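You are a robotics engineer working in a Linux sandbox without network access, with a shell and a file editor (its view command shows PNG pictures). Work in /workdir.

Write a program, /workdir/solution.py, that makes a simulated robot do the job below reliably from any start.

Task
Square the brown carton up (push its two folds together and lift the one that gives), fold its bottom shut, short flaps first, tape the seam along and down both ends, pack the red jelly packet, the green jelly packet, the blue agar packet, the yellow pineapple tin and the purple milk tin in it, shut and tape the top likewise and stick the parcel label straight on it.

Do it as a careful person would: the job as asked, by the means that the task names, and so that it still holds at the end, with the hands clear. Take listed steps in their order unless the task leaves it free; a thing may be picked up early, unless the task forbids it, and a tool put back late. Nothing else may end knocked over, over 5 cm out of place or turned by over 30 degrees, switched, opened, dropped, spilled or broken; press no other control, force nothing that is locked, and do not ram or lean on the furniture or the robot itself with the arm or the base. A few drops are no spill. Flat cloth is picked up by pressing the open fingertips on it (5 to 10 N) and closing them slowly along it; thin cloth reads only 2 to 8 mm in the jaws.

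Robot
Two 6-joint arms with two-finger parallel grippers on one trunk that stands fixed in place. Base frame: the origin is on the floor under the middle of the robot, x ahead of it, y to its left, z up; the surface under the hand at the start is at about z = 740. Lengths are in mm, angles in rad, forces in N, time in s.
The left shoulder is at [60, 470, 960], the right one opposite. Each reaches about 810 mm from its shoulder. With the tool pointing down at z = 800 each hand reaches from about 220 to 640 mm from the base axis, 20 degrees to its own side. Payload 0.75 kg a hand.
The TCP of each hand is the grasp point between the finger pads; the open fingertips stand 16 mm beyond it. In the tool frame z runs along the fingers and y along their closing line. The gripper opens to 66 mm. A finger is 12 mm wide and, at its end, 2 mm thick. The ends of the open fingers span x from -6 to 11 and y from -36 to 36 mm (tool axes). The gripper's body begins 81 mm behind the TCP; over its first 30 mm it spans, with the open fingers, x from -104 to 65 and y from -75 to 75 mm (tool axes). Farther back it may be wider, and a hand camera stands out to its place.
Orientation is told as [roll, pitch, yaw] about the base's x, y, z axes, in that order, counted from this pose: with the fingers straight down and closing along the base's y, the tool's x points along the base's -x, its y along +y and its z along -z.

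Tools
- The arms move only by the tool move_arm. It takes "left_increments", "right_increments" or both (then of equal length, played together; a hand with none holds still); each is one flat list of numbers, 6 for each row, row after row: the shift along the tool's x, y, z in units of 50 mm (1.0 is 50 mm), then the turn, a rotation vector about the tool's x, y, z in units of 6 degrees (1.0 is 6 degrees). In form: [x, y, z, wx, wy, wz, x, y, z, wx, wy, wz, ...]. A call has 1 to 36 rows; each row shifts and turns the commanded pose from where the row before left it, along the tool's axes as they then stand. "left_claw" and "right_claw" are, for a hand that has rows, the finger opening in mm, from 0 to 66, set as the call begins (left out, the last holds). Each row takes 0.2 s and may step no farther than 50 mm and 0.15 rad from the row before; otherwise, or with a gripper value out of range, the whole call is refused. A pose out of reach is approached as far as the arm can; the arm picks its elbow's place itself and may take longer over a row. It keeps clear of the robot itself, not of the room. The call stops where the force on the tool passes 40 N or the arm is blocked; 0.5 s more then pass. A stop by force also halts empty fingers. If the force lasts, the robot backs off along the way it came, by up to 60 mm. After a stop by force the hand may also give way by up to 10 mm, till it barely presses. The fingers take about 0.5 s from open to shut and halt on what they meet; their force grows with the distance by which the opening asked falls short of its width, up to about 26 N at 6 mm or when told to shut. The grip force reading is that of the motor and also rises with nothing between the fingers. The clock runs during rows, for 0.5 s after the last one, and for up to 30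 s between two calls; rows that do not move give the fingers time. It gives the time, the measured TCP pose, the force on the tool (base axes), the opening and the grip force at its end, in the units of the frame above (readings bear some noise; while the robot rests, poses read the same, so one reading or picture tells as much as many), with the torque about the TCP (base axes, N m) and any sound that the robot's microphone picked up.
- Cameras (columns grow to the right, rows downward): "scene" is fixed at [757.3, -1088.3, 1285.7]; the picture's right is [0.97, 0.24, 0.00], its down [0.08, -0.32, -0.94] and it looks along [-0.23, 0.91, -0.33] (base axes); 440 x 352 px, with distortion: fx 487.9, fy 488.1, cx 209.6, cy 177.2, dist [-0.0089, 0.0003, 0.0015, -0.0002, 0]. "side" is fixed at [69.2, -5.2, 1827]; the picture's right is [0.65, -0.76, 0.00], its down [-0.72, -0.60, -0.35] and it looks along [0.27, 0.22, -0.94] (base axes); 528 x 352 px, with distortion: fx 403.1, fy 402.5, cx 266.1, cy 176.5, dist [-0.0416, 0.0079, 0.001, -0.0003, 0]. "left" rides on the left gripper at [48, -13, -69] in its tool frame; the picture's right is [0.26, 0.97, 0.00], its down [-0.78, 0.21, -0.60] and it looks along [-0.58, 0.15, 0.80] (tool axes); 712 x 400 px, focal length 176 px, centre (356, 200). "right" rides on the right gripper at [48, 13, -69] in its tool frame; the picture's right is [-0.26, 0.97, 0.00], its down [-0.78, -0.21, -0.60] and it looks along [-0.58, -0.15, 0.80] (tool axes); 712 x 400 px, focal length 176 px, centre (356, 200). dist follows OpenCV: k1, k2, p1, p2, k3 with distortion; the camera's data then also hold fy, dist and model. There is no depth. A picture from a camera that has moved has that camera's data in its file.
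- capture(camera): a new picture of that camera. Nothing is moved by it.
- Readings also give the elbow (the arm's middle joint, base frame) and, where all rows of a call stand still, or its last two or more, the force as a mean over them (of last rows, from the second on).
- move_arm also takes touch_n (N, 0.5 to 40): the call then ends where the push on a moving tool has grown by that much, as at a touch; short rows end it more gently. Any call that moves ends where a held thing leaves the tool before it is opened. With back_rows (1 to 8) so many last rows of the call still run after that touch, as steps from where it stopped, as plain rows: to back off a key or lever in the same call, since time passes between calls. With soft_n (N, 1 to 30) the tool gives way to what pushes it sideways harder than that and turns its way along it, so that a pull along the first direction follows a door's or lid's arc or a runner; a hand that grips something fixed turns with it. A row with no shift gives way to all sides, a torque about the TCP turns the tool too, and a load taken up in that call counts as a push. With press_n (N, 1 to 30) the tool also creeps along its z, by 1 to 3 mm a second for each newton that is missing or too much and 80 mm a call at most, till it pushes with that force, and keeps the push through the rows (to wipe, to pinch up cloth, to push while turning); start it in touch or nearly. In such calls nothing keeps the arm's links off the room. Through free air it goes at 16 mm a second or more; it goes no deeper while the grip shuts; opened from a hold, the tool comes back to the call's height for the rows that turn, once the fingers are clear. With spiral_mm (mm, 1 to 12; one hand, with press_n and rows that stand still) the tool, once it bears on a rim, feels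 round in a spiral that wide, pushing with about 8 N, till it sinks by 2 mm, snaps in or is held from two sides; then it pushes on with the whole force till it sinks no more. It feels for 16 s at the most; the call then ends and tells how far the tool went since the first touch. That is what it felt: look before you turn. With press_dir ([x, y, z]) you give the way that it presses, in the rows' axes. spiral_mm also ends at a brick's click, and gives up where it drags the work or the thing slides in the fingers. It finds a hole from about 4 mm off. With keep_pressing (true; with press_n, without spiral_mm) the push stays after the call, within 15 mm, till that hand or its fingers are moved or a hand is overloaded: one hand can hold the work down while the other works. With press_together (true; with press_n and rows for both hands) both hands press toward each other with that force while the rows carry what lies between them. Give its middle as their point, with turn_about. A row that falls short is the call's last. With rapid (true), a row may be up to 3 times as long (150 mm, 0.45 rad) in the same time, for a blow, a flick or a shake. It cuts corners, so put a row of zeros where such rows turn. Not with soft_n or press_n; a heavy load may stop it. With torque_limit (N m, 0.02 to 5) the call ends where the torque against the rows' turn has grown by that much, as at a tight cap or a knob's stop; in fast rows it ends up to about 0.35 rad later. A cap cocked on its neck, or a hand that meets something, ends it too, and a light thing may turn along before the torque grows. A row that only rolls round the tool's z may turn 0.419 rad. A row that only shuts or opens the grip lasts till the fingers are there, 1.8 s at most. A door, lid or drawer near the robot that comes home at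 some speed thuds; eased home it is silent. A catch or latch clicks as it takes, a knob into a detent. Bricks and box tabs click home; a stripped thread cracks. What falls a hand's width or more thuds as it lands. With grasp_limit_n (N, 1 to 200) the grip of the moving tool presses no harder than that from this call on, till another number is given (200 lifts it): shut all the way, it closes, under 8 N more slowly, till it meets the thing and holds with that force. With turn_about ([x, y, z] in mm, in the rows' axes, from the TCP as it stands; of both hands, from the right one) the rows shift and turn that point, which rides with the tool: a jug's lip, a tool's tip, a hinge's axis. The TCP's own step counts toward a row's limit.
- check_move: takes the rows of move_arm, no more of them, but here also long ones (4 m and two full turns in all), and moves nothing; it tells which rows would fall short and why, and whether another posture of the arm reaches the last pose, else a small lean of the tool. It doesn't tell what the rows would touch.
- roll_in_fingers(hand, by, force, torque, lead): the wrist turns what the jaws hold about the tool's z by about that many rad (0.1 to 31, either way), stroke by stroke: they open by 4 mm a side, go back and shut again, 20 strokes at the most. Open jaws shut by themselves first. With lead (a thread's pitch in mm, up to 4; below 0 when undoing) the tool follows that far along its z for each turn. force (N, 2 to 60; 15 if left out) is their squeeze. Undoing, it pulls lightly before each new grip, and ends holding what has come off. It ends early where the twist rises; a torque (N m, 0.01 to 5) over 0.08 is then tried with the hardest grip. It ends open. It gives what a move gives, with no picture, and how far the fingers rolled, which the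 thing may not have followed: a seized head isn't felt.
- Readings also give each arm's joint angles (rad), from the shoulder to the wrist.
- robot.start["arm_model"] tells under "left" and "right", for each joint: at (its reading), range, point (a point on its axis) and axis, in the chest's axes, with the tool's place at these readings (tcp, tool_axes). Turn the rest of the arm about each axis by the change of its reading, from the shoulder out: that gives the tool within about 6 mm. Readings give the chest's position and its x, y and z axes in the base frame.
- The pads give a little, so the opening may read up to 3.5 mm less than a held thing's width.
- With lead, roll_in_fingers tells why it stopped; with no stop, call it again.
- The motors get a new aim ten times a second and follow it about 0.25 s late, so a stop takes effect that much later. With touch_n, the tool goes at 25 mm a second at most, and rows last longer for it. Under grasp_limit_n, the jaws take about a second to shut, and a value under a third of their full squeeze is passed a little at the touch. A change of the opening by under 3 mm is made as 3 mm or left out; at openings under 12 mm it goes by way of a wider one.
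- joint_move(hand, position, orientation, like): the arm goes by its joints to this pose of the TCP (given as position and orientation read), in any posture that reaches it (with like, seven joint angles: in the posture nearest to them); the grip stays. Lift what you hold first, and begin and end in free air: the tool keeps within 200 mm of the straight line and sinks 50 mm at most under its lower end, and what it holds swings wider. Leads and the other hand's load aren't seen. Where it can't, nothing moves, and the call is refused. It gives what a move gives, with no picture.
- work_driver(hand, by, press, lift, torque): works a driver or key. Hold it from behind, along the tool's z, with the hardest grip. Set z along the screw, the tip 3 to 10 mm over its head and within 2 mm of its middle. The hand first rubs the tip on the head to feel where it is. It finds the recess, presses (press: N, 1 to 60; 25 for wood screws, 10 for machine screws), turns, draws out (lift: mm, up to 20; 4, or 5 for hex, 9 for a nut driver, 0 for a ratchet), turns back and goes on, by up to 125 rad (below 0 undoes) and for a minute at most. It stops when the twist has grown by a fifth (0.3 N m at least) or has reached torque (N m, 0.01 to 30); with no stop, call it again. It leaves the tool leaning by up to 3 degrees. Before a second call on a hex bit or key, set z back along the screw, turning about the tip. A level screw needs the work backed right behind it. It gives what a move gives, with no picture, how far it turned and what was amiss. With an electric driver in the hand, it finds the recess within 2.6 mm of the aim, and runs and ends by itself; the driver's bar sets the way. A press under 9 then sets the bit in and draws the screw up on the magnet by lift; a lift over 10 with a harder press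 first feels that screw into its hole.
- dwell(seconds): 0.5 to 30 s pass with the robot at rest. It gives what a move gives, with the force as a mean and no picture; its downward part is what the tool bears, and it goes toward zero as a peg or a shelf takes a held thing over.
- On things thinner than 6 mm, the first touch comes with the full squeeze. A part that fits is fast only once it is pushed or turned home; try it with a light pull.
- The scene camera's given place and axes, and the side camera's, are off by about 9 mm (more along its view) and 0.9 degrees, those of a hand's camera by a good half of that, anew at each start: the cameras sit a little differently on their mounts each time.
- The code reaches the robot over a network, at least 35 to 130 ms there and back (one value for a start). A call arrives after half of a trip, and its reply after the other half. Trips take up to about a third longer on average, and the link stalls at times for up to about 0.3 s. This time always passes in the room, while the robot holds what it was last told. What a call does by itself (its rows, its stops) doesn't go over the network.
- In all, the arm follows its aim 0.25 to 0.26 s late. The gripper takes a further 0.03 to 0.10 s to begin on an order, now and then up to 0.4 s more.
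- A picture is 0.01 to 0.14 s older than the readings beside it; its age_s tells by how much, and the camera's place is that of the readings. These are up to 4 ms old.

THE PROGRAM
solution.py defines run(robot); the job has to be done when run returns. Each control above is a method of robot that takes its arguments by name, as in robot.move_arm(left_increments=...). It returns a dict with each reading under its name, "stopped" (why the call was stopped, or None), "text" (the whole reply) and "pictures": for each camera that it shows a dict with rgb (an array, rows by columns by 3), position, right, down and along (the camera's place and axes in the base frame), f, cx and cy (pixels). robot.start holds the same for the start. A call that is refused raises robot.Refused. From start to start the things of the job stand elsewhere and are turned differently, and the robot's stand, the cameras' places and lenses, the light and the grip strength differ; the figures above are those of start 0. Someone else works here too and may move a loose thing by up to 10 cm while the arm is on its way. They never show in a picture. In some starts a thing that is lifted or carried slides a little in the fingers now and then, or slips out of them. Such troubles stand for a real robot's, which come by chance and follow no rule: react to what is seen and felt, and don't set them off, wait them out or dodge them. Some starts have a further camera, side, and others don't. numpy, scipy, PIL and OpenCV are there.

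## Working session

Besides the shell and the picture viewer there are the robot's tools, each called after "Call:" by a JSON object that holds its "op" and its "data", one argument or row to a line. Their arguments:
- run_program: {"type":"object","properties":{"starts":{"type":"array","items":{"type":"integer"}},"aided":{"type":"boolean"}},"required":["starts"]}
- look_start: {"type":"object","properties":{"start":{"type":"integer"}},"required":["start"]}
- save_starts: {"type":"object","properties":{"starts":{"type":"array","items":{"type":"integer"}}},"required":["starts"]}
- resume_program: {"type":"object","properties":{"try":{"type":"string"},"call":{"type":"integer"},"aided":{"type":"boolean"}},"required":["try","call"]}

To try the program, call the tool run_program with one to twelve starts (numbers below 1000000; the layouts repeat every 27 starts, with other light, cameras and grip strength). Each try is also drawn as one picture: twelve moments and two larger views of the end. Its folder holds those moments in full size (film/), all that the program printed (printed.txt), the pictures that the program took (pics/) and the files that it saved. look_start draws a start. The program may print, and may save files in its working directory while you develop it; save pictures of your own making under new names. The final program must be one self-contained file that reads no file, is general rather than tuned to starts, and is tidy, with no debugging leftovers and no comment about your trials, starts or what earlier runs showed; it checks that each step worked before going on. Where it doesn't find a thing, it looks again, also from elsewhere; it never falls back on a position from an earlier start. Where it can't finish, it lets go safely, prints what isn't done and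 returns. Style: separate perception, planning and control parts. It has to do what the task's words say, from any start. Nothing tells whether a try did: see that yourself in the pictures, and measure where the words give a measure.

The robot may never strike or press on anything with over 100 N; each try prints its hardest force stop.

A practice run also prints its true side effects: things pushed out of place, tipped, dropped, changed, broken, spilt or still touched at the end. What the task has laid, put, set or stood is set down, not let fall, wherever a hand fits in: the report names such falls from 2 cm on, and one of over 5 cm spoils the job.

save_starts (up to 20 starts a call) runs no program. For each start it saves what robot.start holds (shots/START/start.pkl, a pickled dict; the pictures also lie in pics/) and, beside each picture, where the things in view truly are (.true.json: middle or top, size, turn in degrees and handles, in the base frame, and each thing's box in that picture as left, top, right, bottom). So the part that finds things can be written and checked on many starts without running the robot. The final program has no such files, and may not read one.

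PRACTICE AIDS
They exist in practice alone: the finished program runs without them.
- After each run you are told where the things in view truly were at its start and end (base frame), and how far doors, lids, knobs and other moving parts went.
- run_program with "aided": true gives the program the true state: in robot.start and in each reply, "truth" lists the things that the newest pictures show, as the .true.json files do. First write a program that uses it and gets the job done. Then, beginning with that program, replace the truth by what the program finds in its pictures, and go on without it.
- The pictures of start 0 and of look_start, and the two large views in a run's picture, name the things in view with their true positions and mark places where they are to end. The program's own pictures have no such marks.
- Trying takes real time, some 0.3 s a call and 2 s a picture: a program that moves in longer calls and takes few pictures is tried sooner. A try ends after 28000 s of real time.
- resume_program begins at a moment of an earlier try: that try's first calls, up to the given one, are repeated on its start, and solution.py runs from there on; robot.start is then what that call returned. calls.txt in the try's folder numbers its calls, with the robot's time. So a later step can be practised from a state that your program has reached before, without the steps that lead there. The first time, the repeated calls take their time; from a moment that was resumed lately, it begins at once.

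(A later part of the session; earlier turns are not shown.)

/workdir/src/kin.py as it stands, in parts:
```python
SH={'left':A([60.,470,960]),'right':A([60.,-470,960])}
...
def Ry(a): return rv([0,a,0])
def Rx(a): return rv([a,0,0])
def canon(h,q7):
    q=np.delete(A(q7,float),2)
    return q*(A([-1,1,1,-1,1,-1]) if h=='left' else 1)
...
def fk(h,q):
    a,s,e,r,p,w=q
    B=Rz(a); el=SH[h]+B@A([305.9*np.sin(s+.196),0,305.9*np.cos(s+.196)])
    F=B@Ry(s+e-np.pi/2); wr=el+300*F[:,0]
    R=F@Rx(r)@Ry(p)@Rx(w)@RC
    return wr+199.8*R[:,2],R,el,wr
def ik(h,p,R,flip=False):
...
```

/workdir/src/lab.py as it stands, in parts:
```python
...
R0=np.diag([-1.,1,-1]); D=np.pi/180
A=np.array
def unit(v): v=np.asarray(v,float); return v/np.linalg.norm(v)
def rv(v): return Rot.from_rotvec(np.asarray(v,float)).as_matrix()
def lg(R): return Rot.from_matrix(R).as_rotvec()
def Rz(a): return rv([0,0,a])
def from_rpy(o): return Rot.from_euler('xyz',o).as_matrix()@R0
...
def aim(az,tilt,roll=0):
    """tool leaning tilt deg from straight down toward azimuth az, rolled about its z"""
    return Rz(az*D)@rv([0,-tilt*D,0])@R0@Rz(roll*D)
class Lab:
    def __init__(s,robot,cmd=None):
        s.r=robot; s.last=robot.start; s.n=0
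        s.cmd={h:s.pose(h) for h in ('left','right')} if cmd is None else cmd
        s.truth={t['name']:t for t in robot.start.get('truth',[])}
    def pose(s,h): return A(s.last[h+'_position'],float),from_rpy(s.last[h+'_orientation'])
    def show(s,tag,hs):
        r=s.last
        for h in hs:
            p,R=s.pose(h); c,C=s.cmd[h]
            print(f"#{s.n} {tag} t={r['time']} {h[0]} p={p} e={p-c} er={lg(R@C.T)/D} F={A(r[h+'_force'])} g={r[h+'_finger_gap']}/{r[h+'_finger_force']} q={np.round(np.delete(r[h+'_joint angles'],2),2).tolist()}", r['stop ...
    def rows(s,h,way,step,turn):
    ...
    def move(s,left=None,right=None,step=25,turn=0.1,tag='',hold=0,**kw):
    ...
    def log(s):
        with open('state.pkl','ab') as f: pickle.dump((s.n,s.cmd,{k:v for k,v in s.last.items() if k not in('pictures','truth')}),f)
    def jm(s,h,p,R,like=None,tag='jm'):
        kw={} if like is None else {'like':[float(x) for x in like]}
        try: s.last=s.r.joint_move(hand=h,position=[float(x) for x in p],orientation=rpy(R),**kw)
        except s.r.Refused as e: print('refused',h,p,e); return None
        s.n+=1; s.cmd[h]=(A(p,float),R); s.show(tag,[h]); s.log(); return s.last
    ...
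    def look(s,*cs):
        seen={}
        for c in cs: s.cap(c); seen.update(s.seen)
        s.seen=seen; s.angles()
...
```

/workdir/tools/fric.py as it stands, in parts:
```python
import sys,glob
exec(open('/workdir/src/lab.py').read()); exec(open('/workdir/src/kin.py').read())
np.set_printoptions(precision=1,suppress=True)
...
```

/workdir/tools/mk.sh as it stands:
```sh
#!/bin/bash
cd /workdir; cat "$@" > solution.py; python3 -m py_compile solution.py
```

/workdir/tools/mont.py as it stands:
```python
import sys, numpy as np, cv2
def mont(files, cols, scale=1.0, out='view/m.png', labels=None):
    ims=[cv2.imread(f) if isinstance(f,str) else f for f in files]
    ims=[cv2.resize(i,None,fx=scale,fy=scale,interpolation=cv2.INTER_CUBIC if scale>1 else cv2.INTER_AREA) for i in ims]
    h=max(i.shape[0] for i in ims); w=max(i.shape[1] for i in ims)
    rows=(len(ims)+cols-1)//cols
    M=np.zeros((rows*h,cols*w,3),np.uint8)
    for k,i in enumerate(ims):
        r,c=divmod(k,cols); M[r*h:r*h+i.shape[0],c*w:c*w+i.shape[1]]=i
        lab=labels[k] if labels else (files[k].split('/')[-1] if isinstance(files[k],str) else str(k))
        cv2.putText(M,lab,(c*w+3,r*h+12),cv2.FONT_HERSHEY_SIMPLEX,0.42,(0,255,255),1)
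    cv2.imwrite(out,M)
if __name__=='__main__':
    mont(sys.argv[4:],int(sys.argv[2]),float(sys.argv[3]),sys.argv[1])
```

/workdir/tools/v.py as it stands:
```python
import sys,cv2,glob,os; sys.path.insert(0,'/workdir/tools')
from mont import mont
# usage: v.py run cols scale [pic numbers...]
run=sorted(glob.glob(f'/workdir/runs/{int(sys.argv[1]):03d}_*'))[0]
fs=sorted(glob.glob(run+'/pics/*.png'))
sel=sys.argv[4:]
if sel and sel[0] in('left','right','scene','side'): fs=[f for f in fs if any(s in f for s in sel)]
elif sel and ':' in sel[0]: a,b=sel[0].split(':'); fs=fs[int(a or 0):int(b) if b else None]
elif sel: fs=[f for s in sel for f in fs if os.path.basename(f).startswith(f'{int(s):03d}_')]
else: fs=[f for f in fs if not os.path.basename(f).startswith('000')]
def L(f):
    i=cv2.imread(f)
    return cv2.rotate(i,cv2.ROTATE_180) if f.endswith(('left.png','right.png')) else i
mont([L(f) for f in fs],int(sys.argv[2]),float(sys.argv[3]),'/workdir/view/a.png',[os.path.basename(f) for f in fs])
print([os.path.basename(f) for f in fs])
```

```bash
cd /workdir; python3 - <<'EOF'
s=open('src/lab.py').read()
s=s.replace("class Lab:","""_p=print
def print(*a,echo=False):
    with open('log.txt','a') as f: _p(*a,file=f)
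    if echo: _p(*a)
if not os.getcwd().startswith('/workdir/runs'): print=_p
class Lab:""")
s=s.replace("r['stopped'] or '',","(r['stopped'] or '')[:70],")
open('src/lab.py','w').write(s)
EOF
cat > tools/ana.py <<'EOF'
import sys,glob,cv2
exec(open('/workdir/src/lab.py').read()); exec(open('/workdir/src/kin.py').read())
from scipy.ndimage import map_coordinates, gaussian_filter
from scipy.optimize import least_squares
sys.path.insert(0,'/workdir/tools')
from mont import mont
def rundir(r,s=None): return sorted(glob.glob(f'/workdir/runs/{r:03d}_start{"*" if s is None else s}'))[0]
def states(d):
    f=open(d+'/state.pkl','rb'); out=[]
    while True:
        try: out.append(pickle.load(f))
        except EOFError: return out
def load(f):
    c=json.load(open(f[:-4]+'.json')); c['rgb']=cv2.imread(f)[:,:,::-1].copy()
    c['p']=A(c['position']); c['R']=np.stack([c['right'],c['down'],c['along']],1); c['name']=f; return c
def proj(c,X,p=None,R=None):
    p=c['p'] if p is None else p; R=c['R'] if R is None else R
    Y=(np.asarray(X,float)-p)@R; z=np.maximum(Y[...,2],1e-3); x=Y[...,0]/z; y=Y[...,1]/z
    if 'dist' in c:
        k1,k2,p1,p2,k3=c['dist']; r=np.minimum(x*x+y*y,2); s=1+k1*r+k2*r*r
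        x,y=x*s+2*p1*x*y+p2*(r+2*x*x),y*s+p1*(r+2*y*y)+2*p2*x*y
    return np.stack([c['cx']-.5+c['f']*x,c['cy']-.5+c.get('fy',c['f'])*y],-1)
def truth(s):
    T={}
    for f in glob.glob(f'/workdir/shots/{s%27}/pics/*.true.json'):
        for t in json.load(open(f))['things']: T[t['name']]=t
    return T
def carton_frame(T):
    # least squares over the parts' known offsets
    K={'brown carton':(0,0),'brown carton inside':(0,-39.5),'brown carton back wall':(150.7,0),'brown carton right wall':(180.5,0),'brown carton left wall':(-30,0),'brown carton back bottom flap':(150.7,-83.7),'brown carton back top flap':(150.7,83.7),'brown carton front bottom flap':(0,-83.7),'brown carton front top flap':(0,83.7),'brown carton left bottom flap':(-30,-80),'brown carton right bottom flap':(180.5,-80),'brown carton left top flap':(-30,80)}
    a=A([K[n] for n in K if n in T]); b=A([T[n].get('centre',T[n].get('top'))[:2] for n in K if n in T])
    a0=a-a.mean(0); b0=b-b.mean(0); th=np.arctan2((a0[:,0]*b0[:,1]-a0[:,1]*b0[:,0]).sum(),(a0*b0).sum())
    R=Rz(th); return np.r_[b.mean(0)-R[:2,:2]@a.mean(0),740],R
EOF
cat > tools/pnp.py <<'EOF'
exec(open('/workdir/tools/ana.py').read())
OUT=[((-101,-117,7.5),(41,-117,12.3)),((49,-121,12.6),(251,-121,12.6)),((253.5,-118,10),(253.5,-48,10)),((257,-42,10),(257,42,10)),((253.5,48,10),(253.5,118,10)),((251,121,12.6),(49,121,12.6)),((41,117,12.3),(-101,117,7.5)),((-103,114,6),(-103,48,6)),((-107,42,5),(-107,-42,5)),((-103,-48,6),(-103,-114,6))]
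def samples(O,R):
    X=[];Tn=[]
    for a,b in OUT:
        a=A(a,float);b=A(b,float);n=int(np.linalg.norm(b-a)/6)+1
        for t in np.linspace(0,1,n): X.append(O+R@(a+(b-a)*t)); Tn.append(R@unit(b-a))
    return A(X),A(Tn)
def fit(c,X,Tn,p,R):
    I=c['rgb'].astype(float)+4; s=np.log(I[...,0]/I[...,2]); dark=I.max(2)<62
    dark=cv2.dilate(cv2.morphologyEx(dark.astype(np.uint8),cv2.MORPH_OPEN,np.ones((7,7),np.uint8)),np.ones((7,7),np.uint8))
    lum=np.log(I[...,1]); F=gaussian_filter(s,1.0); Lm=gaussian_filter(lum,.7)
    x=np.zeros(6)
    for N in (30,22,14,8,5,4,3):
        P=p+x[:3];Q=rv(x[3:]/300)@R
        u=proj(c,X,P,Q); t=proj(c,X+Tn,P,Q)-u; t/=np.linalg.norm(t,axis=1)[:,None]+1e-9; nr=np.stack([-t[:,1],t[:,0]],1)
        ts=np.arange(-N-2,N+2.1,.5); pts=u[:,None]+nr[:,None]*ts[None,:,None]
        g=lambda im,o=1: map_coordinates(im,[pts[...,1],pts[...,0]],order=o,mode='constant',cval=np.nan)
        f=g(F); dk=g(dark.astype(float),0); l=g(Lm)
        if N>5: gr=f[:,:-8]-f[:,8:]
        else: gr=(f[:,2:-6]-f[:,6:-2])*.3+np.abs(l[:,3:-5]-l[:,5:-3])*(l[:,3:-5]>l[:,5:-3])*0+ (f[:,:-8]-f[:,8:])*.3
        gr=np.where((dk[:,:-8]+dk[:,8:]==0)&np.isfinite(gr),gr,0)
        k=gr.argmax(1); w=gr.max(1); ok=(w>(.08 if N>5 else .05))&(((X-P)@Q)[:,2]>20)&(k>0)&(k<gr.shape[1]-1)
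        tg=u+nr*ts[4:-4][k][:,None]
        def res(x): return np.r_[((proj(c,X[ok],p+x[:3],rv(x[3:]/300)@R)-tg[ok])*nr[ok]).sum(1),x[:3]/(4 if N>8 else 40),x[3:]/30]
        r=least_squares(res,x,loss='cauchy',f_scale=max(N/5,.8)); x=r.x
    J=r.jac; return p+x[:3],rv(x[3:]/300)@R,ok.sum(),np.median(np.abs(r.fun)),J.T@J
if __name__=='__main__':
  for s in (1,7):
    d=rundir(6,s); O,R=carton_frame(truth(s)); X,Tn=samples(O,R); S=states(d); ims=[]; out=[]
    caps=[S[i] for i in range(1,len(S)) if S[i][2]['time']==S[i-1][2]['time']]
    fs=[f for f in sorted(glob.glob(d+'/pics/*.png')) if '000_' not in f]
    for f,(n,cmd,r) in zip(fs,caps):
        c=load(f); h=f[:-4].split('_')[-1]; p,Q,k,e,H=fit(c,X,Tn,c['p'],c['R'])
        T=from_rpy(r[h+'_orientation']); q=canon(h,r[h+'_joint angles'])
        out.append(dict(h=h,q=q,p0=c['p'],R0=c['R'],p=p,R=Q,H=H,k=k,e=e,T=T,tcp=A(r[h+'_position']),f=f))
        if s==1: print(h[0],k,round(e,2),'dp',p-c['p'],'dR',lg(Q@c['R'].T)/D,'tool',T.T@lg(Q@c['R'].T)/D,q)
        im=c['rgb'][:,:,::-1].copy()
        for u in proj(c,X): cv2.circle(im,tuple(np.round(np.clip(u,-9,999)).astype(int).tolist()),1,(0,0,255),-1)
        for u in proj(c,X,p,Q): cv2.circle(im,tuple(np.round(np.clip(u,-9,999)).astype(int).tolist()),1,(0,255,0),-1)
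        ims.append(im)
    pickle.dump(out,open(f'/tmp/pnp{s}.pkl','wb'))
    if s==1: mont(ims[::6],3,.7,'/workdir/view/a.png')
EOF
python3 tools/pnp.py | awk 'NR%2==1'
```

```text
l 141 0.38 dp [ 12.  -10.7   7.8] dR [-1.9  0.1 -0.5] tool [ 1.8  0.7 -0.4] [-1.2  0.6  1.   0.4  1.5 -1.5]
l 132 0.28 dp [ 7.2 -6.6  5.6] dR [-2.3 -0.5 -0.7] tool [ 2.4  0.5 -0.2] [-1.1  0.7  1.   0.3  1.4 -1.6]
l 142 0.53 dp [-23.3 478.6 -26.9] dR [-14.2   6.7 -10.9] tool [ 14.5 -12.5   0.4] [-1.2  0.3  1.8  0.6  0.7 -0.4]
l 112 0.01 dp [-6.2 -3.3 -2.6] dR [-0.8 -1.4  0.4] tool [-0.9 -1.4  0.2] [-0.7  0.6  1.1 -0.3  1.1  0.5]
l 131 0.01 dp [-3.8 -7.4 -1.6] dR [-1.1 -1.8  0.2] tool [ 0.1 -2.1 -0.1] [-0.8  0.6  1.1 -0.   1.3 -0.4]
l 106 0.35 dp [-0.7 -6.7  1.6] dR [-2.3 -1.2 -1.2] tool [ 2.8 -0.4  0.5] [-1.   0.6  1.5  0.3  0.8 -1.5]
l 111 0.03 dp [-6.8 -5.3 -1.7] dR [-1.5 -1.4  0.1] tool [-0.6 -2.   0.1] [-1.   0.7  1.  -0.1  1.3  0.1]
l 132 0.02 dp [-5.6 -1.4 -2.2] dR [ 0.6 -1.3  0.2] tool [-0.5  1.3  0.5] [-0.6  0.3  1.6 -0.5  0.9  1.9]
l 120 0.02 dp [-4.9 -9.8 -0.1] dR [-1.4 -1.9  0.2] tool [ 1.1 -2.1 -0.2] [-1.   0.7  0.9  0.1  1.3 -0.8]
l 121 0.01 dp [-8.1 -8.2 -0.3] dR [-1.8 -1.1 -1.5] tool [ 0.8 -2.3  0.9] [-0.9  0.4  1.7  0.4  0.6 -0.3]
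l 106 0.02 dp [-7.3 -0.4 -2.8] dR [-0.2 -1.3  0.4] tool [-1.4 -0.1  0.2] [-0.7  0.6  1.3 -0.4  1.1  1.2]
l 103 0.03 dp [-6.2 -7.1 -0.9] dR [-1.5 -2.  -0.1] tool [ 1.  -2.2  0.5] [-0.9  0.7  1.1 -0.1  1.  -0.6]
l 113 0.02 dp [-6.2 -6.5 -2.6] dR [-0.7 -1.7  0.1] tool [-0.8 -1.7  0.3] [-0.8  0.7  1.1 -0.2  1.2  0.1]
r 163 0.02 dp [-5.2 -2.6  2.4] dR [0.  1.1 1.2] tool [-0.4  1.5 -0.4] [ 1.2  0.   2.3 -1.2  0.5  2.4]
r 169 0.28 dp [6.6 8.2 9.6] dR [-0.9  1.6 -0.1] tool [-0.   1.8  0.2] [ 0.9  0.5  1.1 -0.1  1.4  0.4]
r 143 0.05 dp [-2.1  7.5  3.7] dR [-0.1  0.8  0.8] tool [ 0.2  0.9 -0.7] [ 1.2  0.6  1.  -0.4  1.3  1.7]
r 113 0.25 dp [10.2 -3.2  9.7] dR [-0.1  2.2  0.7] tool [-2.2  0.8 -0.3] [ 1.1  0.6  1.3 -0.3  0.9  0.1]
r 138 0.46 dp [3.9 1.8 5.8] dR [-0.1 -1.8  0.7] tool [ 0.3  1.1 -1.6] [ 0.5  0.7  0.9  0.7  1.4 -2.2]
r 139 0.21 dp [3.8 8.2 6.2] dR [-0.8  0.7 -0.2] tool [-0.2  1.1  0.1] [ 1.   1.   0.4 -0.   1.8 -0.1]
r 140 0.1 dp [ 4.1 -3.3  3. ] dR [ 0.7 -1.1  0.4] tool [ 1.   0.4 -0.8] [ 0.6  0.4  1.3  0.4  1.2 -2. ]
r 116 0.02 dp [-6.5 -3.4  1.2] dR [0.2 0.  0.9] tool [-0.7 -0.1 -0.6] [ 1.   0.4  1.7 -0.6  0.5  0.9]
r 132 0.06 dp [-4.8  2.1  3.7] dR [0.4 0.5 0.9] tool [-0.5  0.8 -0.7] [ 1.1  0.5  1.4 -0.4  1.   1.5]
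r 162 0.41 dp [ 0.9 -3.9  2.7] dR [ 0.1 -0.2 -0.2] tool [ 0.2 -0.2  0.1] [ 0.9 -0.   2.1  0.2  0.4 -0.3]
r 177 0.08 dp [ 0.9 -4.3 -1.8] dR [0.4 0.3 0.8] tool [-0.8 -0.4 -0.2] [ 1.1 -0.3  2.5 -0.7  0.4  0.7]
r 102 0.04 dp [-1.4 -2.1  3. ] dR [ 0.  -0.1  0. ] tool [ 0.  -0.1 -0.1] [0.9 0.5 1.6 0.1 0.6 0.2]
r 137 0.07 dp [-3.6 -3.3  3. ] dR [-0.   0.7  0.6] tool [-0.8  0.2 -0.3] [ 1.2  0.3  2.  -0.9  0.5  0.8]
```

View /workdir/view/a.png

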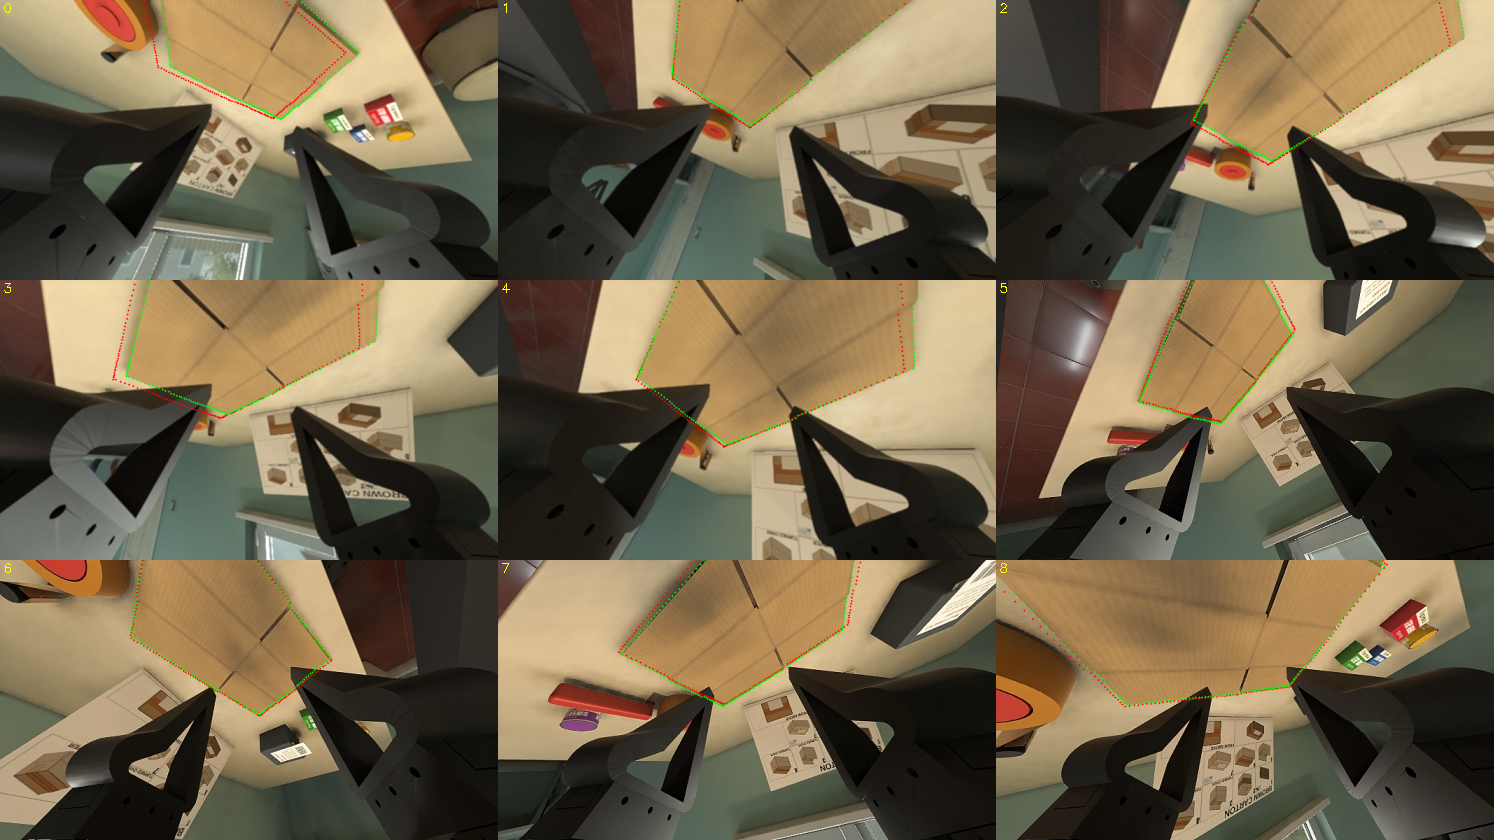

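```bash
cd /workdir; cat > exp/e2.py <<'EOF'
def run(robot):
    L=Lab(robot)
    yaw=-96.; O=A([440,-13,740.]); U=A([np.cos(yaw*D),np.sin(yaw*D),0]); W=A([0,0,1.]); V=np.cross(W,U)
    P=lambda u,v,w: O+u*U+v*V+w*W
    RL=aim(yaw,15); RR=aim(yaw+180,10)
    L.jm('left',P(-130,0,160),RL); L.jm('right',P(272,0,160),RR)
    L.move(left=(P(-128,0,40),RL),right=(P(274,0,40),RR),left_claw=56,right_claw=56)
    L.move(left=(P(-128,0,12),RL),right=(P(274,0,12),RR),step=8)
    L.move(left=(P(-110,0,14),RL),right=(P(256,0,16),RR),step=5)
    L.look('left','right')
    for th in (6,12,20,35,50):
        t=th*D; c=150*np.cos(t); s=150*np.sin(t)
        L.move(left=(P(-108,0,14),aim(yaw,15+max(0,th-20))),right=(P(105+c-4,0,16+s),aim(yaw+180,10+th*.5)),step=6,tag=f'th{th}')
        L.look('scene','side')
    for th in (70,90,105):
        t=th*D; c=140*np.cos(t); s=140*np.sin(t)
        L.move(left=(P(-118,0,16),aim(yaw,50)),right=(P(105+c+12,0,s+15),aim(yaw+180,45)),step=8,tag=f'th{th}')
        L.look('scene','side')
    L.move(right=(P(180,0,160),aim(yaw+180,45)),step=5)
    L.look('scene','side')
    L.r.dwell(seconds=5); L.n+=1
    L.look('scene','side')
EOF
tools/mk.sh src/lab.py src/kin.py exp/e2.py
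```

```text
(no output)
```

Call:
{"op": "run_program", "data": {
  "starts": [7],
  "aided": true
}}

```text
start 7: the program ran to its end; ended at 35 s after 37 calls; force stops 0; side effects: none; picture: runs/007_start7/film.png
truly, at the start (base frame, mm): brown carton middle [440.0, -13.0, 742.0], turned -96.0 degrees; red jelly packet middle [299.0, 198.0, 755.0], turned -99.0 degrees; brown carton inside top [401.0, -9.0, 818.0], turned -96.0 degrees; green jelly packet middle [414.0, 221.0, 755.0], turned -92.0 degrees; blue agar packet middle [407.0, 323.0, 752.0], turned -88.0 degrees; yellow pineapple tin middle [320.0, 332.0, 758.0], turned -97.0 degrees; purple milk tin middle [369.0, -496.0, 757.0], turned -90.0 degrees; parcel label middle [583.0, 287.0, 815.0], turned -105.0 degrees; brown carton back bottom flap middle [341.0, -153.0, 751.0], turned to 0.0 degrees (shut 90.0, open 0.0); brown carton front bottom flap middle [357.0, -4.0, 742.0], turned to 0.0 degrees (shut 90.0, open 0.0); brown carton left bottom flap middle [364.0, 26.0, 748.0], turned to 0.0 degrees (shut 90.0, open 0.0); brown carton back wall middle [425.0, -162.0, 751.0], turned to 178.0 degrees (shut 90.0, open 0.0); brown carton right bottom flap middle [342.0, -183.0, 744.0], turned to -0.0 degrees (shut 90.0, open 0.0); brown carton left wall middle [444.0, 17.0, 748.0], turned to 2.0 degrees (shut 90.0, open 0.0); brown carton right wall middle [421.0, -192.0, 744.0], turned to 2.0 degrees (shut 90.0, open 0.0); brown carton back top flap middle [508.0, -171.0, 751.0], turned to 0.0 degrees (shut 90.0, open 0.0)
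truly, at the end (base frame, mm): brown carton middle [438.0, -11.0, 742.0], turned -95.0 degrees; red jelly packet middle [299.0, 198.0, 755.0], turned -99.0 degrees; brown carton inside top [398.0, -7.0, 818.0], turned -95.0 degrees; green jelly packet middle [414.0, 221.0, 755.0], turned -92.0 degrees; blue agar packet middle [407.0, 323.0, 752.0], turned -88.0 degrees; yellow pineapple tin middle [320.0, 332.0, 758.0], turned -97.0 degrees; purple milk tin middle [369.0, -496.0, 757.0], turned -90.0 degrees; parcel label middle [583.0, 287.0, 815.0], turned -105.0 degrees; brown carton left wall middle [441.0, 19.0, 748.0], turned to 2.0 degrees (shut 90.0, open 0.0); brown carton left top flap middle [520.0, 12.0, 748.0], turned to 0.0 degrees (shut 90.0, open 0.0); brown carton left bottom flap middle [361.0, 26.0, 748.0], turned to 0.0 degrees (shut 90.0, open 0.0); brown carton back wall middle [424.0, -160.0, 751.0], turned to 178.0 degrees (shut 90.0, open 0.0); brown carton right wall middle [422.0, -190.0, 744.0], turned to 2.0 degrees (shut 90.0, open 0.0); brown carton front top flap middle [521.0, -18.0, 742.0], turned to 0.0 degrees (shut 90.0, open 0.0); brown carton front bottom flap middle [354.0, -3.0, 742.0], turned to 0.0 degrees (shut 90.0, open 0.0); brown carton right bottom flap middle [342.0, -183.0, 744.0], turned to -0.0 degrees (shut 90.0, open 0.0)
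truly, parts that move: brown carton back bottom flap turns from 90 (shut) to 0 (open) degrees: 0 at the start, 0 to 0 on the way, 0 at the end; brown carton front bottom flap turns from 90 (shut) to 0 (open) degrees: 0 at the start, 0 to 0 on the way, 0 at the end; brown carton left bottom flap turns from 90 (shut) to 0 (open) degrees: 0 at the start, 0 to 0 on the way, 0 at the end; brown carton back wall turns from 90 (shut) to 0 (open) degrees: 178 at the start, 178 to 178 on the way, 178 at the end; brown carton right bottom flap turns from 90 (shut) to 0 (open) degrees: -0 at the start, -0 to -0 on the way, -0 at the end; brown carton left wall turns from 90 (shut) to 0 (open) degrees: 2 at the start, 2 to 2 on the way, 2 at the end; brown carton right wall turns from 90 (shut) to 0 (open) degrees: 2 at the start, 2 to 2 on the way, 2 at the end; brown carton back top flap turns from 90 (shut) to 0 (open) degrees: 0 at the start, 0 to 0 on the way, 0 at the end
```

```bash
cd /workdir; cat > tools/lg.sh <<'EOF'
#!/bin/bash
d=$(ls -d /workdir/runs/* | tail -1); cat $d/log.txt | sed -e 's/ q=\[[^]]*\]//' -e 's/ er=\[[^]]*\]//' -e "s/'//g" -e 's/ bottom flap/B/g' -e 's/ top flap/T/g' -e 's/ wall/W/g' -e 's/\.0\b//g' -e 's/  */ /g' -e 's/brown carton/C/g' -e 's/red tape gun/G/'
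EOF
chmod +x tools/lg.sh; tools/lg.sh; python3 tools/v.py 7 4 0.9 scene
```

```text
#1 jm t=2.1 l p=[448.6 119. 891.7] e=[-5. 2.7 -8.3] F=[-8.6 4.9 0.7] g=66.1/0 
#2 jm t=4.4 r p=[ 409.3 -284.2 889.8] e=[ -2.3 -0.7 -10.2] F=[ 7.7 2.7 -2.6] g=66.1/0.1 
#3 t=6 l p=[452.2 116.3 777. ] e=[-1.2 2. -3. ] F=[ 1.8 -2. 2.8] g=55.9/0 
#3 t=6 r p=[ 409. -285.9 778.4] e=[-2.4 -0.4 -1.6] F=[0.8 1.2 2.6] g=55.9/0 
#4 t=7.4 l p=[453.4 116.3 757.6] e=[0. 2. 5.6] F=[-9.7 10. 19.6] g=54.3/0 
#4 t=7.4 r p=[ 409.1 -282.2 757.7] e=[-2.3 3.3 5.7] F=[-6.5 -2.8 24. ] g=56.2/0.3 
#5 t=8.8 l p=[458.9 111.8 757.5] e=[ 7.4 15.4 3.5] F=[-14.6 16.9 19.5] g=54/0.1 
#5 t=8.8 r p=[ 409.8 -282.1 757.3] e=[ -3.4 -14.5 1.3] F=[-16.9 -14.7 26.6] g=57/2.5 
 {backW: 178, leftB: 0, leftT: 0, leftW: 2, rightB: -0, rightT: -0, rightW: 2} [(C, [440, -13, 742], -96, 0), (G, [462, -365, 771], 9, 5)]
#8 th6 t=10.2 l p=[459.8 110.6 757.6] e=[ 8.5 16.2 3.6] F=[-14. 17.9 20.4] g=54/0.1 
#8 th6 t=10.2 r p=[ 406.7 -265. 759.4] e=[ -7.1 -3.2 -12.3] F=[ 1.9 0.6 -3.9] g=55.9/0 
 {backW: 178, leftB: 0, leftT: 0, leftW: 2, rightB: -0, rightT: -0, rightW: 2} [(C, [440, -5, 742], -97, 0), (G, [462, -367, 769], 9, 0)]
#11 th12 t=11.7 l p=[460. 110.3 757.6] e=[ 8.7 15.9 3.6] F=[-15.2 18.1 20.3] g=54/0.1 
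#11 th12 t=11.7 r p=[ 409.4 -261.5 775.6] e=[ -4.7 -2.1 -11.6] F=[ 5.3 2.3 -4.7] g=55.9/0 
 {backW: 178, leftB: 0, leftT: 0, leftW: 2, rightB: -0, rightT: -0, rightW: 2} [(C, [440, -2, 742], -96, 0), (G, [462, -367, 769], 9, 0)]
#14 th20 t=13.3 l p=[460.2 110.1 757.6] e=[ 8.9 15.7 3.6] F=[-14.6 16.3 20.3] g=54/0.1 
#14 th20 t=13.3 r p=[ 410.4 -255. 794.8] e=[ -4.3 -1.4 -12.5] F=[ 6.6 3.1 -4.7] g=55.9/0.1 
 {backW: 178, leftB: 0, leftT: 0, leftW: 2, rightB: -0, rightT: -0, rightW: 2} [(C, [440, -2, 742], -96, 0), (G, [462, -367, 769], 9, 0)]
#17 th35 t=15.5 l p=[465.5 108.5 758. ] e=[14.2 14.1 4. ] F=[2.5 3.8 9.4] g=55.5/0 
#17 th35 t=15.5 r p=[ 410.9 -238.4 828.4] e=[ -5.7 -2.8 -13.6] F=[ 2.6 2.4 -5. ] g=55.9/0 
 {backW: 178, frontT: 0, leftB: 0, leftT: 0, leftW: 2, rightB: -0, rightT: -0, rightW: 2} [(C, [439, -5, 742], -96, 0)]
#20 th50 t=17.8 l p=[463.8 104.7 756.5] e=[12.5 10.3 2.5] F=[ 1.5 3.5 10.1] g=55.9/0 
#20 th50 t=17.8 r p=[ 414.5 -214.3 854.7] e=[ -4.9 -5. -16.2] F=[ 0.7 0.3 -4.6] g=55.9/0.1 
 {backB: 0, backW: 178, frontT: 0, leftB: 0, leftT: 0, leftW: 2, rightB: -0, rightW: 2} [(C, [438, -11, 742], -95, 0)]
#23 th70 t=19.6 l p=[457.6 106.7 756.1] e=[5.3 2.3 0.1] F=[ 3.1 -1.3 4. ] g=56.2/0.5 
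#23 th70 t=19.6 r p=[ 419.4 -181.4 879.2] e=[-3.4 -4.4 -7.4] F=[-5.2 -1.8 2.1] g=55.9/0 
 {backB: 0, backW: 178, frontB: 0, frontT: 0, leftB: 0, leftT: 0, leftW: 2, rightB: -0, rightW: 2} [(C, [438, -11, 742], -95, 0)]
#26 th90 t=21.9 l p=[457.5 106.7 756.1] e=[5.2 2.3 0.1] F=[ 2.8 -1.2 5.8] g=56.2/0.1 
#26 th90 t=21.9 r p=[ 423.7 -132.7 888.5] e=[-4.1 -3.3 -6.5] F=[-5.6 -4.8 1.1] g=55.9/0.2 
 {backB: 0, backW: 178, frontB: 0, frontT: 0, leftB: 0, leftT: 0, leftW: 2, rightW: 2} [(C, [438, -11, 742], -95, 0)]
#29 th105 t=23.7 l p=[457.5 106.7 756.1] e=[5.2 2.3 0.1] F=[ 2.6 -0.9 5.1] g=56.2/1.1 
#29 th105 t=23.7 r p=[427.8 -97.1 882.2] e=[-3.8 -3.8 -8. ] F=[-6. -3.9 1.6] g=55.9/0 
 {backB: 0, backW: 178, frontB: 0, frontT: 0, leftB: 0, leftT: 0, leftW: 2, rightW: 2} [(C, [438, -11, 742], -95, 0)]
#32 t=28.6 r p=[ 419.5 -193.5 886.9] e=[ -1.7 -1.5 -13.1] F=[ 6.6 2.9 -4.3] g=55.9/0 
 {backW: 178, frontB: 0, frontT: 0, leftB: 0, leftT: 0, leftW: 2, rightB: -0, rightW: 2} [(C, [438, -11, 742], -95, 0)]
 {backW: 178, frontB: 0, frontT: 0, leftB: 0, leftT: 0, leftW: 2, rightB: -0, rightW: 2} [(C, [438, -11, 742], -95, 0)]
['000_scene.png', '010_scene.png', '013_scene.png', '016_scene.png', '019_scene.png', '022_scene.png', '025_scene.png', '028_scene.png', '031_scene.png', '034_scene.png', '038_scene.png']
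```

View /workdir/view/a.png

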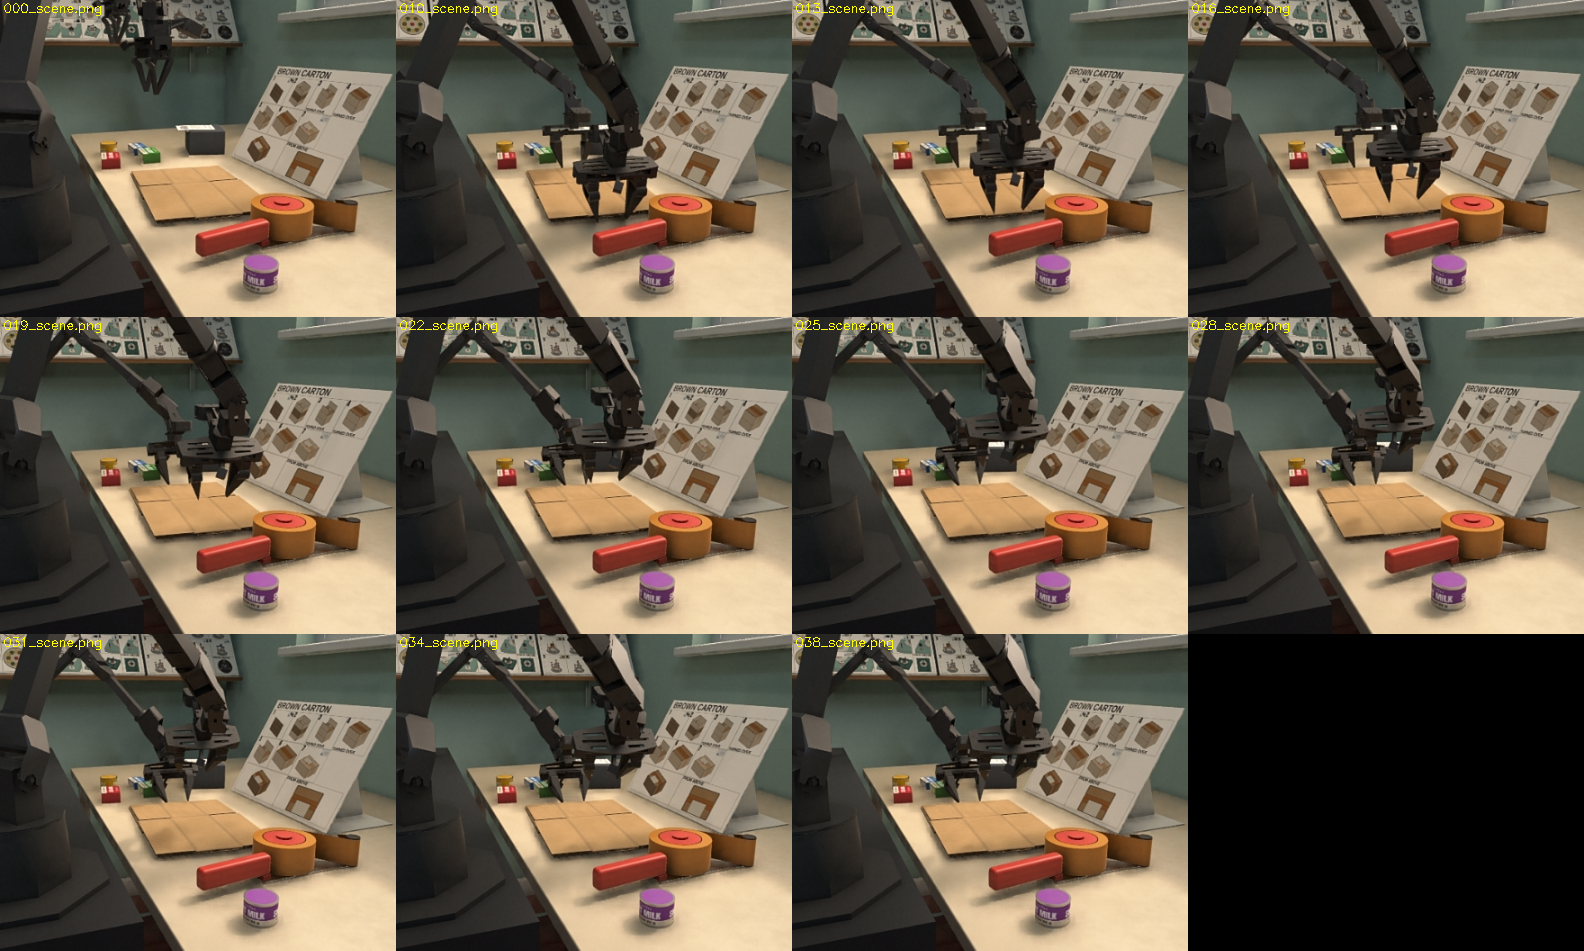

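```bash
cd /workdir; cat >> src/kin.py <<'EOF'
def jac(h,q):
    a,s,e,r,p,w=q; tcp,R,el,wr=fk(h,q); B=Rz(a); F=B@Ry(s+e-np.pi/2)
    ax=[A([0,0,1.]),B[:,1],B[:,1],F[:,0],(F@Rx(r))[:,1],R[:,2]]; pt=[SH[h],SH[h],el,wr,wr,wr]
    return A([np.r_[np.cross(x,tcp-o),x] for x,o in zip(ax,pt)]).T
EOF
cat > /tmp/t.py <<'EOF'
exec(open('/workdir/tools/ana.py').read())
np.set_printoptions(precision=3,suppress=True)
rows=[]
for d in (rundir(6,1),rundir(6,7),rundir(7)):
    prev={}
    for n,c,r in states(d):
        for h in SH:
            q=canon(h,r[h+'_joint angles']); qc=ik(h,*c[h],q[4]<0)
            if qc is None or n<3: continue
            if h in prev and np.abs(qc-prev[h]).max()>.002 and np.abs(qc-q).max()<.15:
                J=jac(h,q); W=np.r_[A(r[h+'_force'])/1000,r[h+'_wrist_torque']]; tau=-J.T@W
                p,R,el,wr=fk(h,q)
                rows.append((q,qc-q,tau,np.sign(qc-prev[h]),d==rundir(7),R,h))
            prev[h]=qc
Q,E,T,S,C,RR,H=[A([r[k] for r in rows]) for k in range(7)]
for j in range(6):
    s,e=Q[:,1],Q[:,2]; zz=RR[:,2,2]
    g=np.stack([np.sin(s+.196),np.cos(s+e-np.pi/2),A([-(jac(h,q)[2,j]) for h,q in zip(H,Q)])/1000],1)
    X=np.c_[T[:,j],np.ones(len(Q)),g]
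    for nm,m in(('free',~C),('all',np.ones(len(C),bool))):
        b=np.linalg.lstsq(X[m],E[m,j]*1000,rcond=None)[0]; print(j,nm,'mrad/Nm etc',b,'res',np.std(X[m]@b-E[m,j]*1000).round(2),'tau range',np.percentile(T[m,j],[3,97]),'e',np.percentile(E[m,j]*1000,[3,97]))
for k in np.where(C)[0][:10]: print(E[k]*1000,T[k])
EOF
python3 /tmp/t.py
```

```text
0 free mrad/Nm etc [ 0.237  0.442  0.725 -1.124  0.   ] res 2.52 tau range [-1.558  1.324] e [-4.209  4.284]
0 all mrad/Nm etc [ 2.56  -4.734 -2.563  6.422  0.   ] res 4.81 tau range [-1.728  1.367] e [-5.583  4.639]
1 free mrad/Nm etc [  1.769  18.047  17.236 -12.022 -64.032] res 13.11 tau range [-1.824  1.594] e [-40.499  -0.855]
1 all mrad/Nm etc [  3.16    1.52    9.112  -4.721 -35.287] res 12.97 tau range [-1.809  3.285] e [-40.332   2.884]
2 free mrad/Nm etc [  3.085   7.763  -1.315 -11.465 -10.544] res 4.28 tau range [-3.56   3.607] e [-22.397   4.793]
2 all mrad/Nm etc [ 3.115  2.808 -1.432 -8.481 -3.895] res 4.24 tau range [-3.582  3.6  ] e [-22.293   4.887]
3 free mrad/Nm etc [ -0.441   2.587  -0.632  -2.017 -77.735] res 6.29 tau range [-0.341  0.492] e [-13.349  15.871]
3 all mrad/Nm etc [  2.017   6.011   0.037  -6.259 -75.31 ] res 6.29 tau range [-0.349  0.515] e [-13.596  15.322]
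4 free mrad/Nm etc [ -1.654  -9.711  -3.261  12.467 -38.087] res 4.65 tau range [-3.     3.034] e [-10.27    8.853]
4 all mrad/Nm etc [ -1.216 -11.211  -4.141  14.788 -46.405] res 5.39 tau range [-3.175  3.034] e [-11.743   9.001]
5 free mrad/Nm etc [-26.33   -4.646  -3.641   6.755  -0.   ] res 6.53 tau range [-0.08   0.088] e [-12.287  11.989]
5 all mrad/Nm etc [19.41   2.736  0.592 -3.69  -0.   ] res 7.37 tau range [-0.081  0.095] e [-11.644  13.798]
[ -2.768  10.434   1.723  -5.768 -20.342   9.311] [-0.561  7.516  0.195 -0.265 -2.221  0.01 ]
[ -9.759  17.273  -3.327   5.139 -11.898   6.336] [-0.473  7.564  1.178  0.106 -1.58   0.18 ]
[-30.845  13.262 -11.674  -5.011 -17.512  26.364] [-2.     6.303 -2.271 -0.602 -3.29   0.351]
[ 26.712  14.062 -21.854  14.347 -15.042  34.861] [ 1.706  5.825 -4.452  1.118 -4.053  0.225]
[-34.117  14.536 -11.422  -5.695 -16.965  24.584] [-2.619  6.768 -2.056 -0.764 -3.285  0.346]
[ -2.066 -27.94   -4.902   7.04    2.014  -3.067] [ 0.161 -1.105  0.132  0.108  0.44   0.036]
[ -1.28  -27.067  -1.087   7.426   2.735  -4.581] [ 0.279 -0.715  1.563  0.018  1.201  0.058]
[ -1.437 -30.478   0.808   0.771   0.095   4.09 ] [ 0.373 -0.532  2.117 -0.115  1.52   0.032]
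[-35.369   4.82    5.269 -14.766 -10.467  17.737] [-2.281  4.811  2.39   0.077  0.172 -0.031]
[ -3.04  -28.216  -3.134  15.034  -1.384  -6.962] [-0.179 -1.531  0.143  0.06   0.679  0.019]
```

```bash
cd /workdir; cat > /tmp/t.py <<'EOF'
exec(open('/workdir/tools/ana.py').read())
np.set_printoptions(precision=2,suppress=True)
def grav(h,q):
    p,R,el,wr=fk(h,q); J=jac(h,q); s,e=q[1],q[2]
    ua=np.sin(s+.196); fa=np.cos(s+e-np.pi/2); tz=R[:,2]; tx=R[:,0]
    ax=J[3:].T; f=lambda v:np.cross(v,[0,0,-1.])@ax.T
    return ua,fa,f(tz),f(tx)
for st in (1,7):
  for H in SH:
    rows=[]; prev={}
    for n,c,r in states(rundir(6,st)):
        for h in SH:
            q=canon(h,r[h+'_joint angles']); qc=ik(h,*c[h],q[4]<0)
            if qc is None or n<3: continue
            if h in prev and np.abs(qc-prev[h][0]).max()>.002 and np.abs(qc-q).max()<.15 and h==H:
                rows.append((q,(qc-q)*1000,q-prev[h][1],grav(h,q)))
            prev[h]=qc,q
    for j in range(6):
        X=[];y=[]
        for q,e,dq,(ua,fa,gz,gx) in rows:
            if abs(dq[j])<.012 or abs(dq[j])>.25: continue
            s=np.sign(dq[j])
            f=[[s],[s,ua,fa,gz[1],s*ua],[s,fa,gz[2]],[s,gz[3],gx[3]],[s,gz[4],gx[4]],[s,gx[5]]][j]
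            X.append(f+[1]);y.append(e[j])
        X=A(X);y=A(y); b=np.linalg.lstsq(X,y,rcond=None)[0]
        print(st,H[0],j,len(y),b,'res',np.std(X@b-y).round(2))
EOF
python3 /tmp/t.py
```

```text
1 l 0 32 [ 1.3  -0.11] res 1.76
1 l 1 23 [ 11.55 -20.34   6.26   1.23   5.86 -13.78] res 2.09
1 l 2 26 [  5.92 -21.07 -11.47  15.43] res 3.77
1 l 3 27 [ 3.61 -8.47  3.33 -0.78] res 3.38
1 l 4 31 [ 4.   -0.57  0.47 -1.38] res 3.4
1 l 5 25 [ 3.74  2.52 -0.7 ] res 4.0
1 r 0 27 [ 2.62 -0.03] res 1.69
1 r 1 24 [ 10.49 -26.39   4.46  -0.04   5.54  -8.68] res 2.03
1 r 2 25 [  6.3   -9.62 -14.66   9.09] res 3.84
1 r 3 27 [ 5.47 -8.64  6.72  0.04] res 5.51
1 r 4 28 [ 2.84 -2.59  2.6  -1.63] res 4.17
1 r 5 27 [4.2  0.14 1.57] res 5.91
7 l 0 28 [ 1.4  -0.04] res 1.55
7 l 1 26 [  9.76  -9.37 -23.54 -10.95  10.03  11.33] res 2.15
7 l 2 29 [ 10.09   2.97   9.21 -15.38] res 4.53
7 l 3 22 [ 6.35 -9.75  0.49  0.11] res 4.99
7 l 4 35 [ 4.94 -5.92  2.56  0.53] res 3.98
7 l 5 25 [ 5.77  2.91 -1.59] res 4.85
7 r 0 23 [ 2.45 -0.43] res 1.35
7 r 1 29 [  7.82 -16.89  -2.91  -2.61  11.03  -5.27] res 1.15
7 r 2 29 [  8.03 -11.37  -1.42   2.42] res 1.77
7 r 3 27 [ 2.63 -5.24  2.89  0.17] res 3.49
7 r 4 33 [ 4.74 -3.17  2.28  0.46] res 2.49
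7 r 5 21 [ 5.12 -3.73  0.58] res 4.28
```

```bash
cd /workdir; python3 - <<'EOF'
s=open('/tmp/t.py').read()
s=s.replace("""for st in (1,7):
  for H in SH:
    rows=[]; prev={}
    for n,c,r in states(rundir(6,st)):""","""for st in (1,):
  for H in ('left',):
    rows=[]; prev={}
    for n,c,r in states(rundir(6,1))+states(rundir(6,7))+states(rundir(7))[17:]:""").replace(" and h==H","")
s=s.replace("f=[[s],[s,ua,fa,gz[1],s*ua],[s,fa,gz[2]],[s,gz[3],gx[3]],[s,gz[4],gx[4]],[s,gx[5]]][j]","f=[[s],[s,ua,fa,gz[1],s*ua,s*fa,s*gz[1]],[s,fa,gz[2],s*gz[2]],[s,gz[3],gx[3]],[s,gz[4],gx[4]],[s,gx[5]]][j]").replace("X.append(f+[1])","X.append(f)")
exec(s)
EOF
```

```text
1 l 0 115 [1.55] res 3.29
1 l 1 108 [  8.36 -17.3   -8.91  -3.39  13.82  -2.72   2.05] res 2.59
1 l 2 115 [ 7.09 -6.94 -4.86  3.08] res 4.4
1 l 3 109 [ 4.24 -6.81  3.38] res 4.95
1 l 4 134 [ 4.28 -4.18  2.08] res 3.63
1 l 5 105 [4.26 0.61] res 5.25
```

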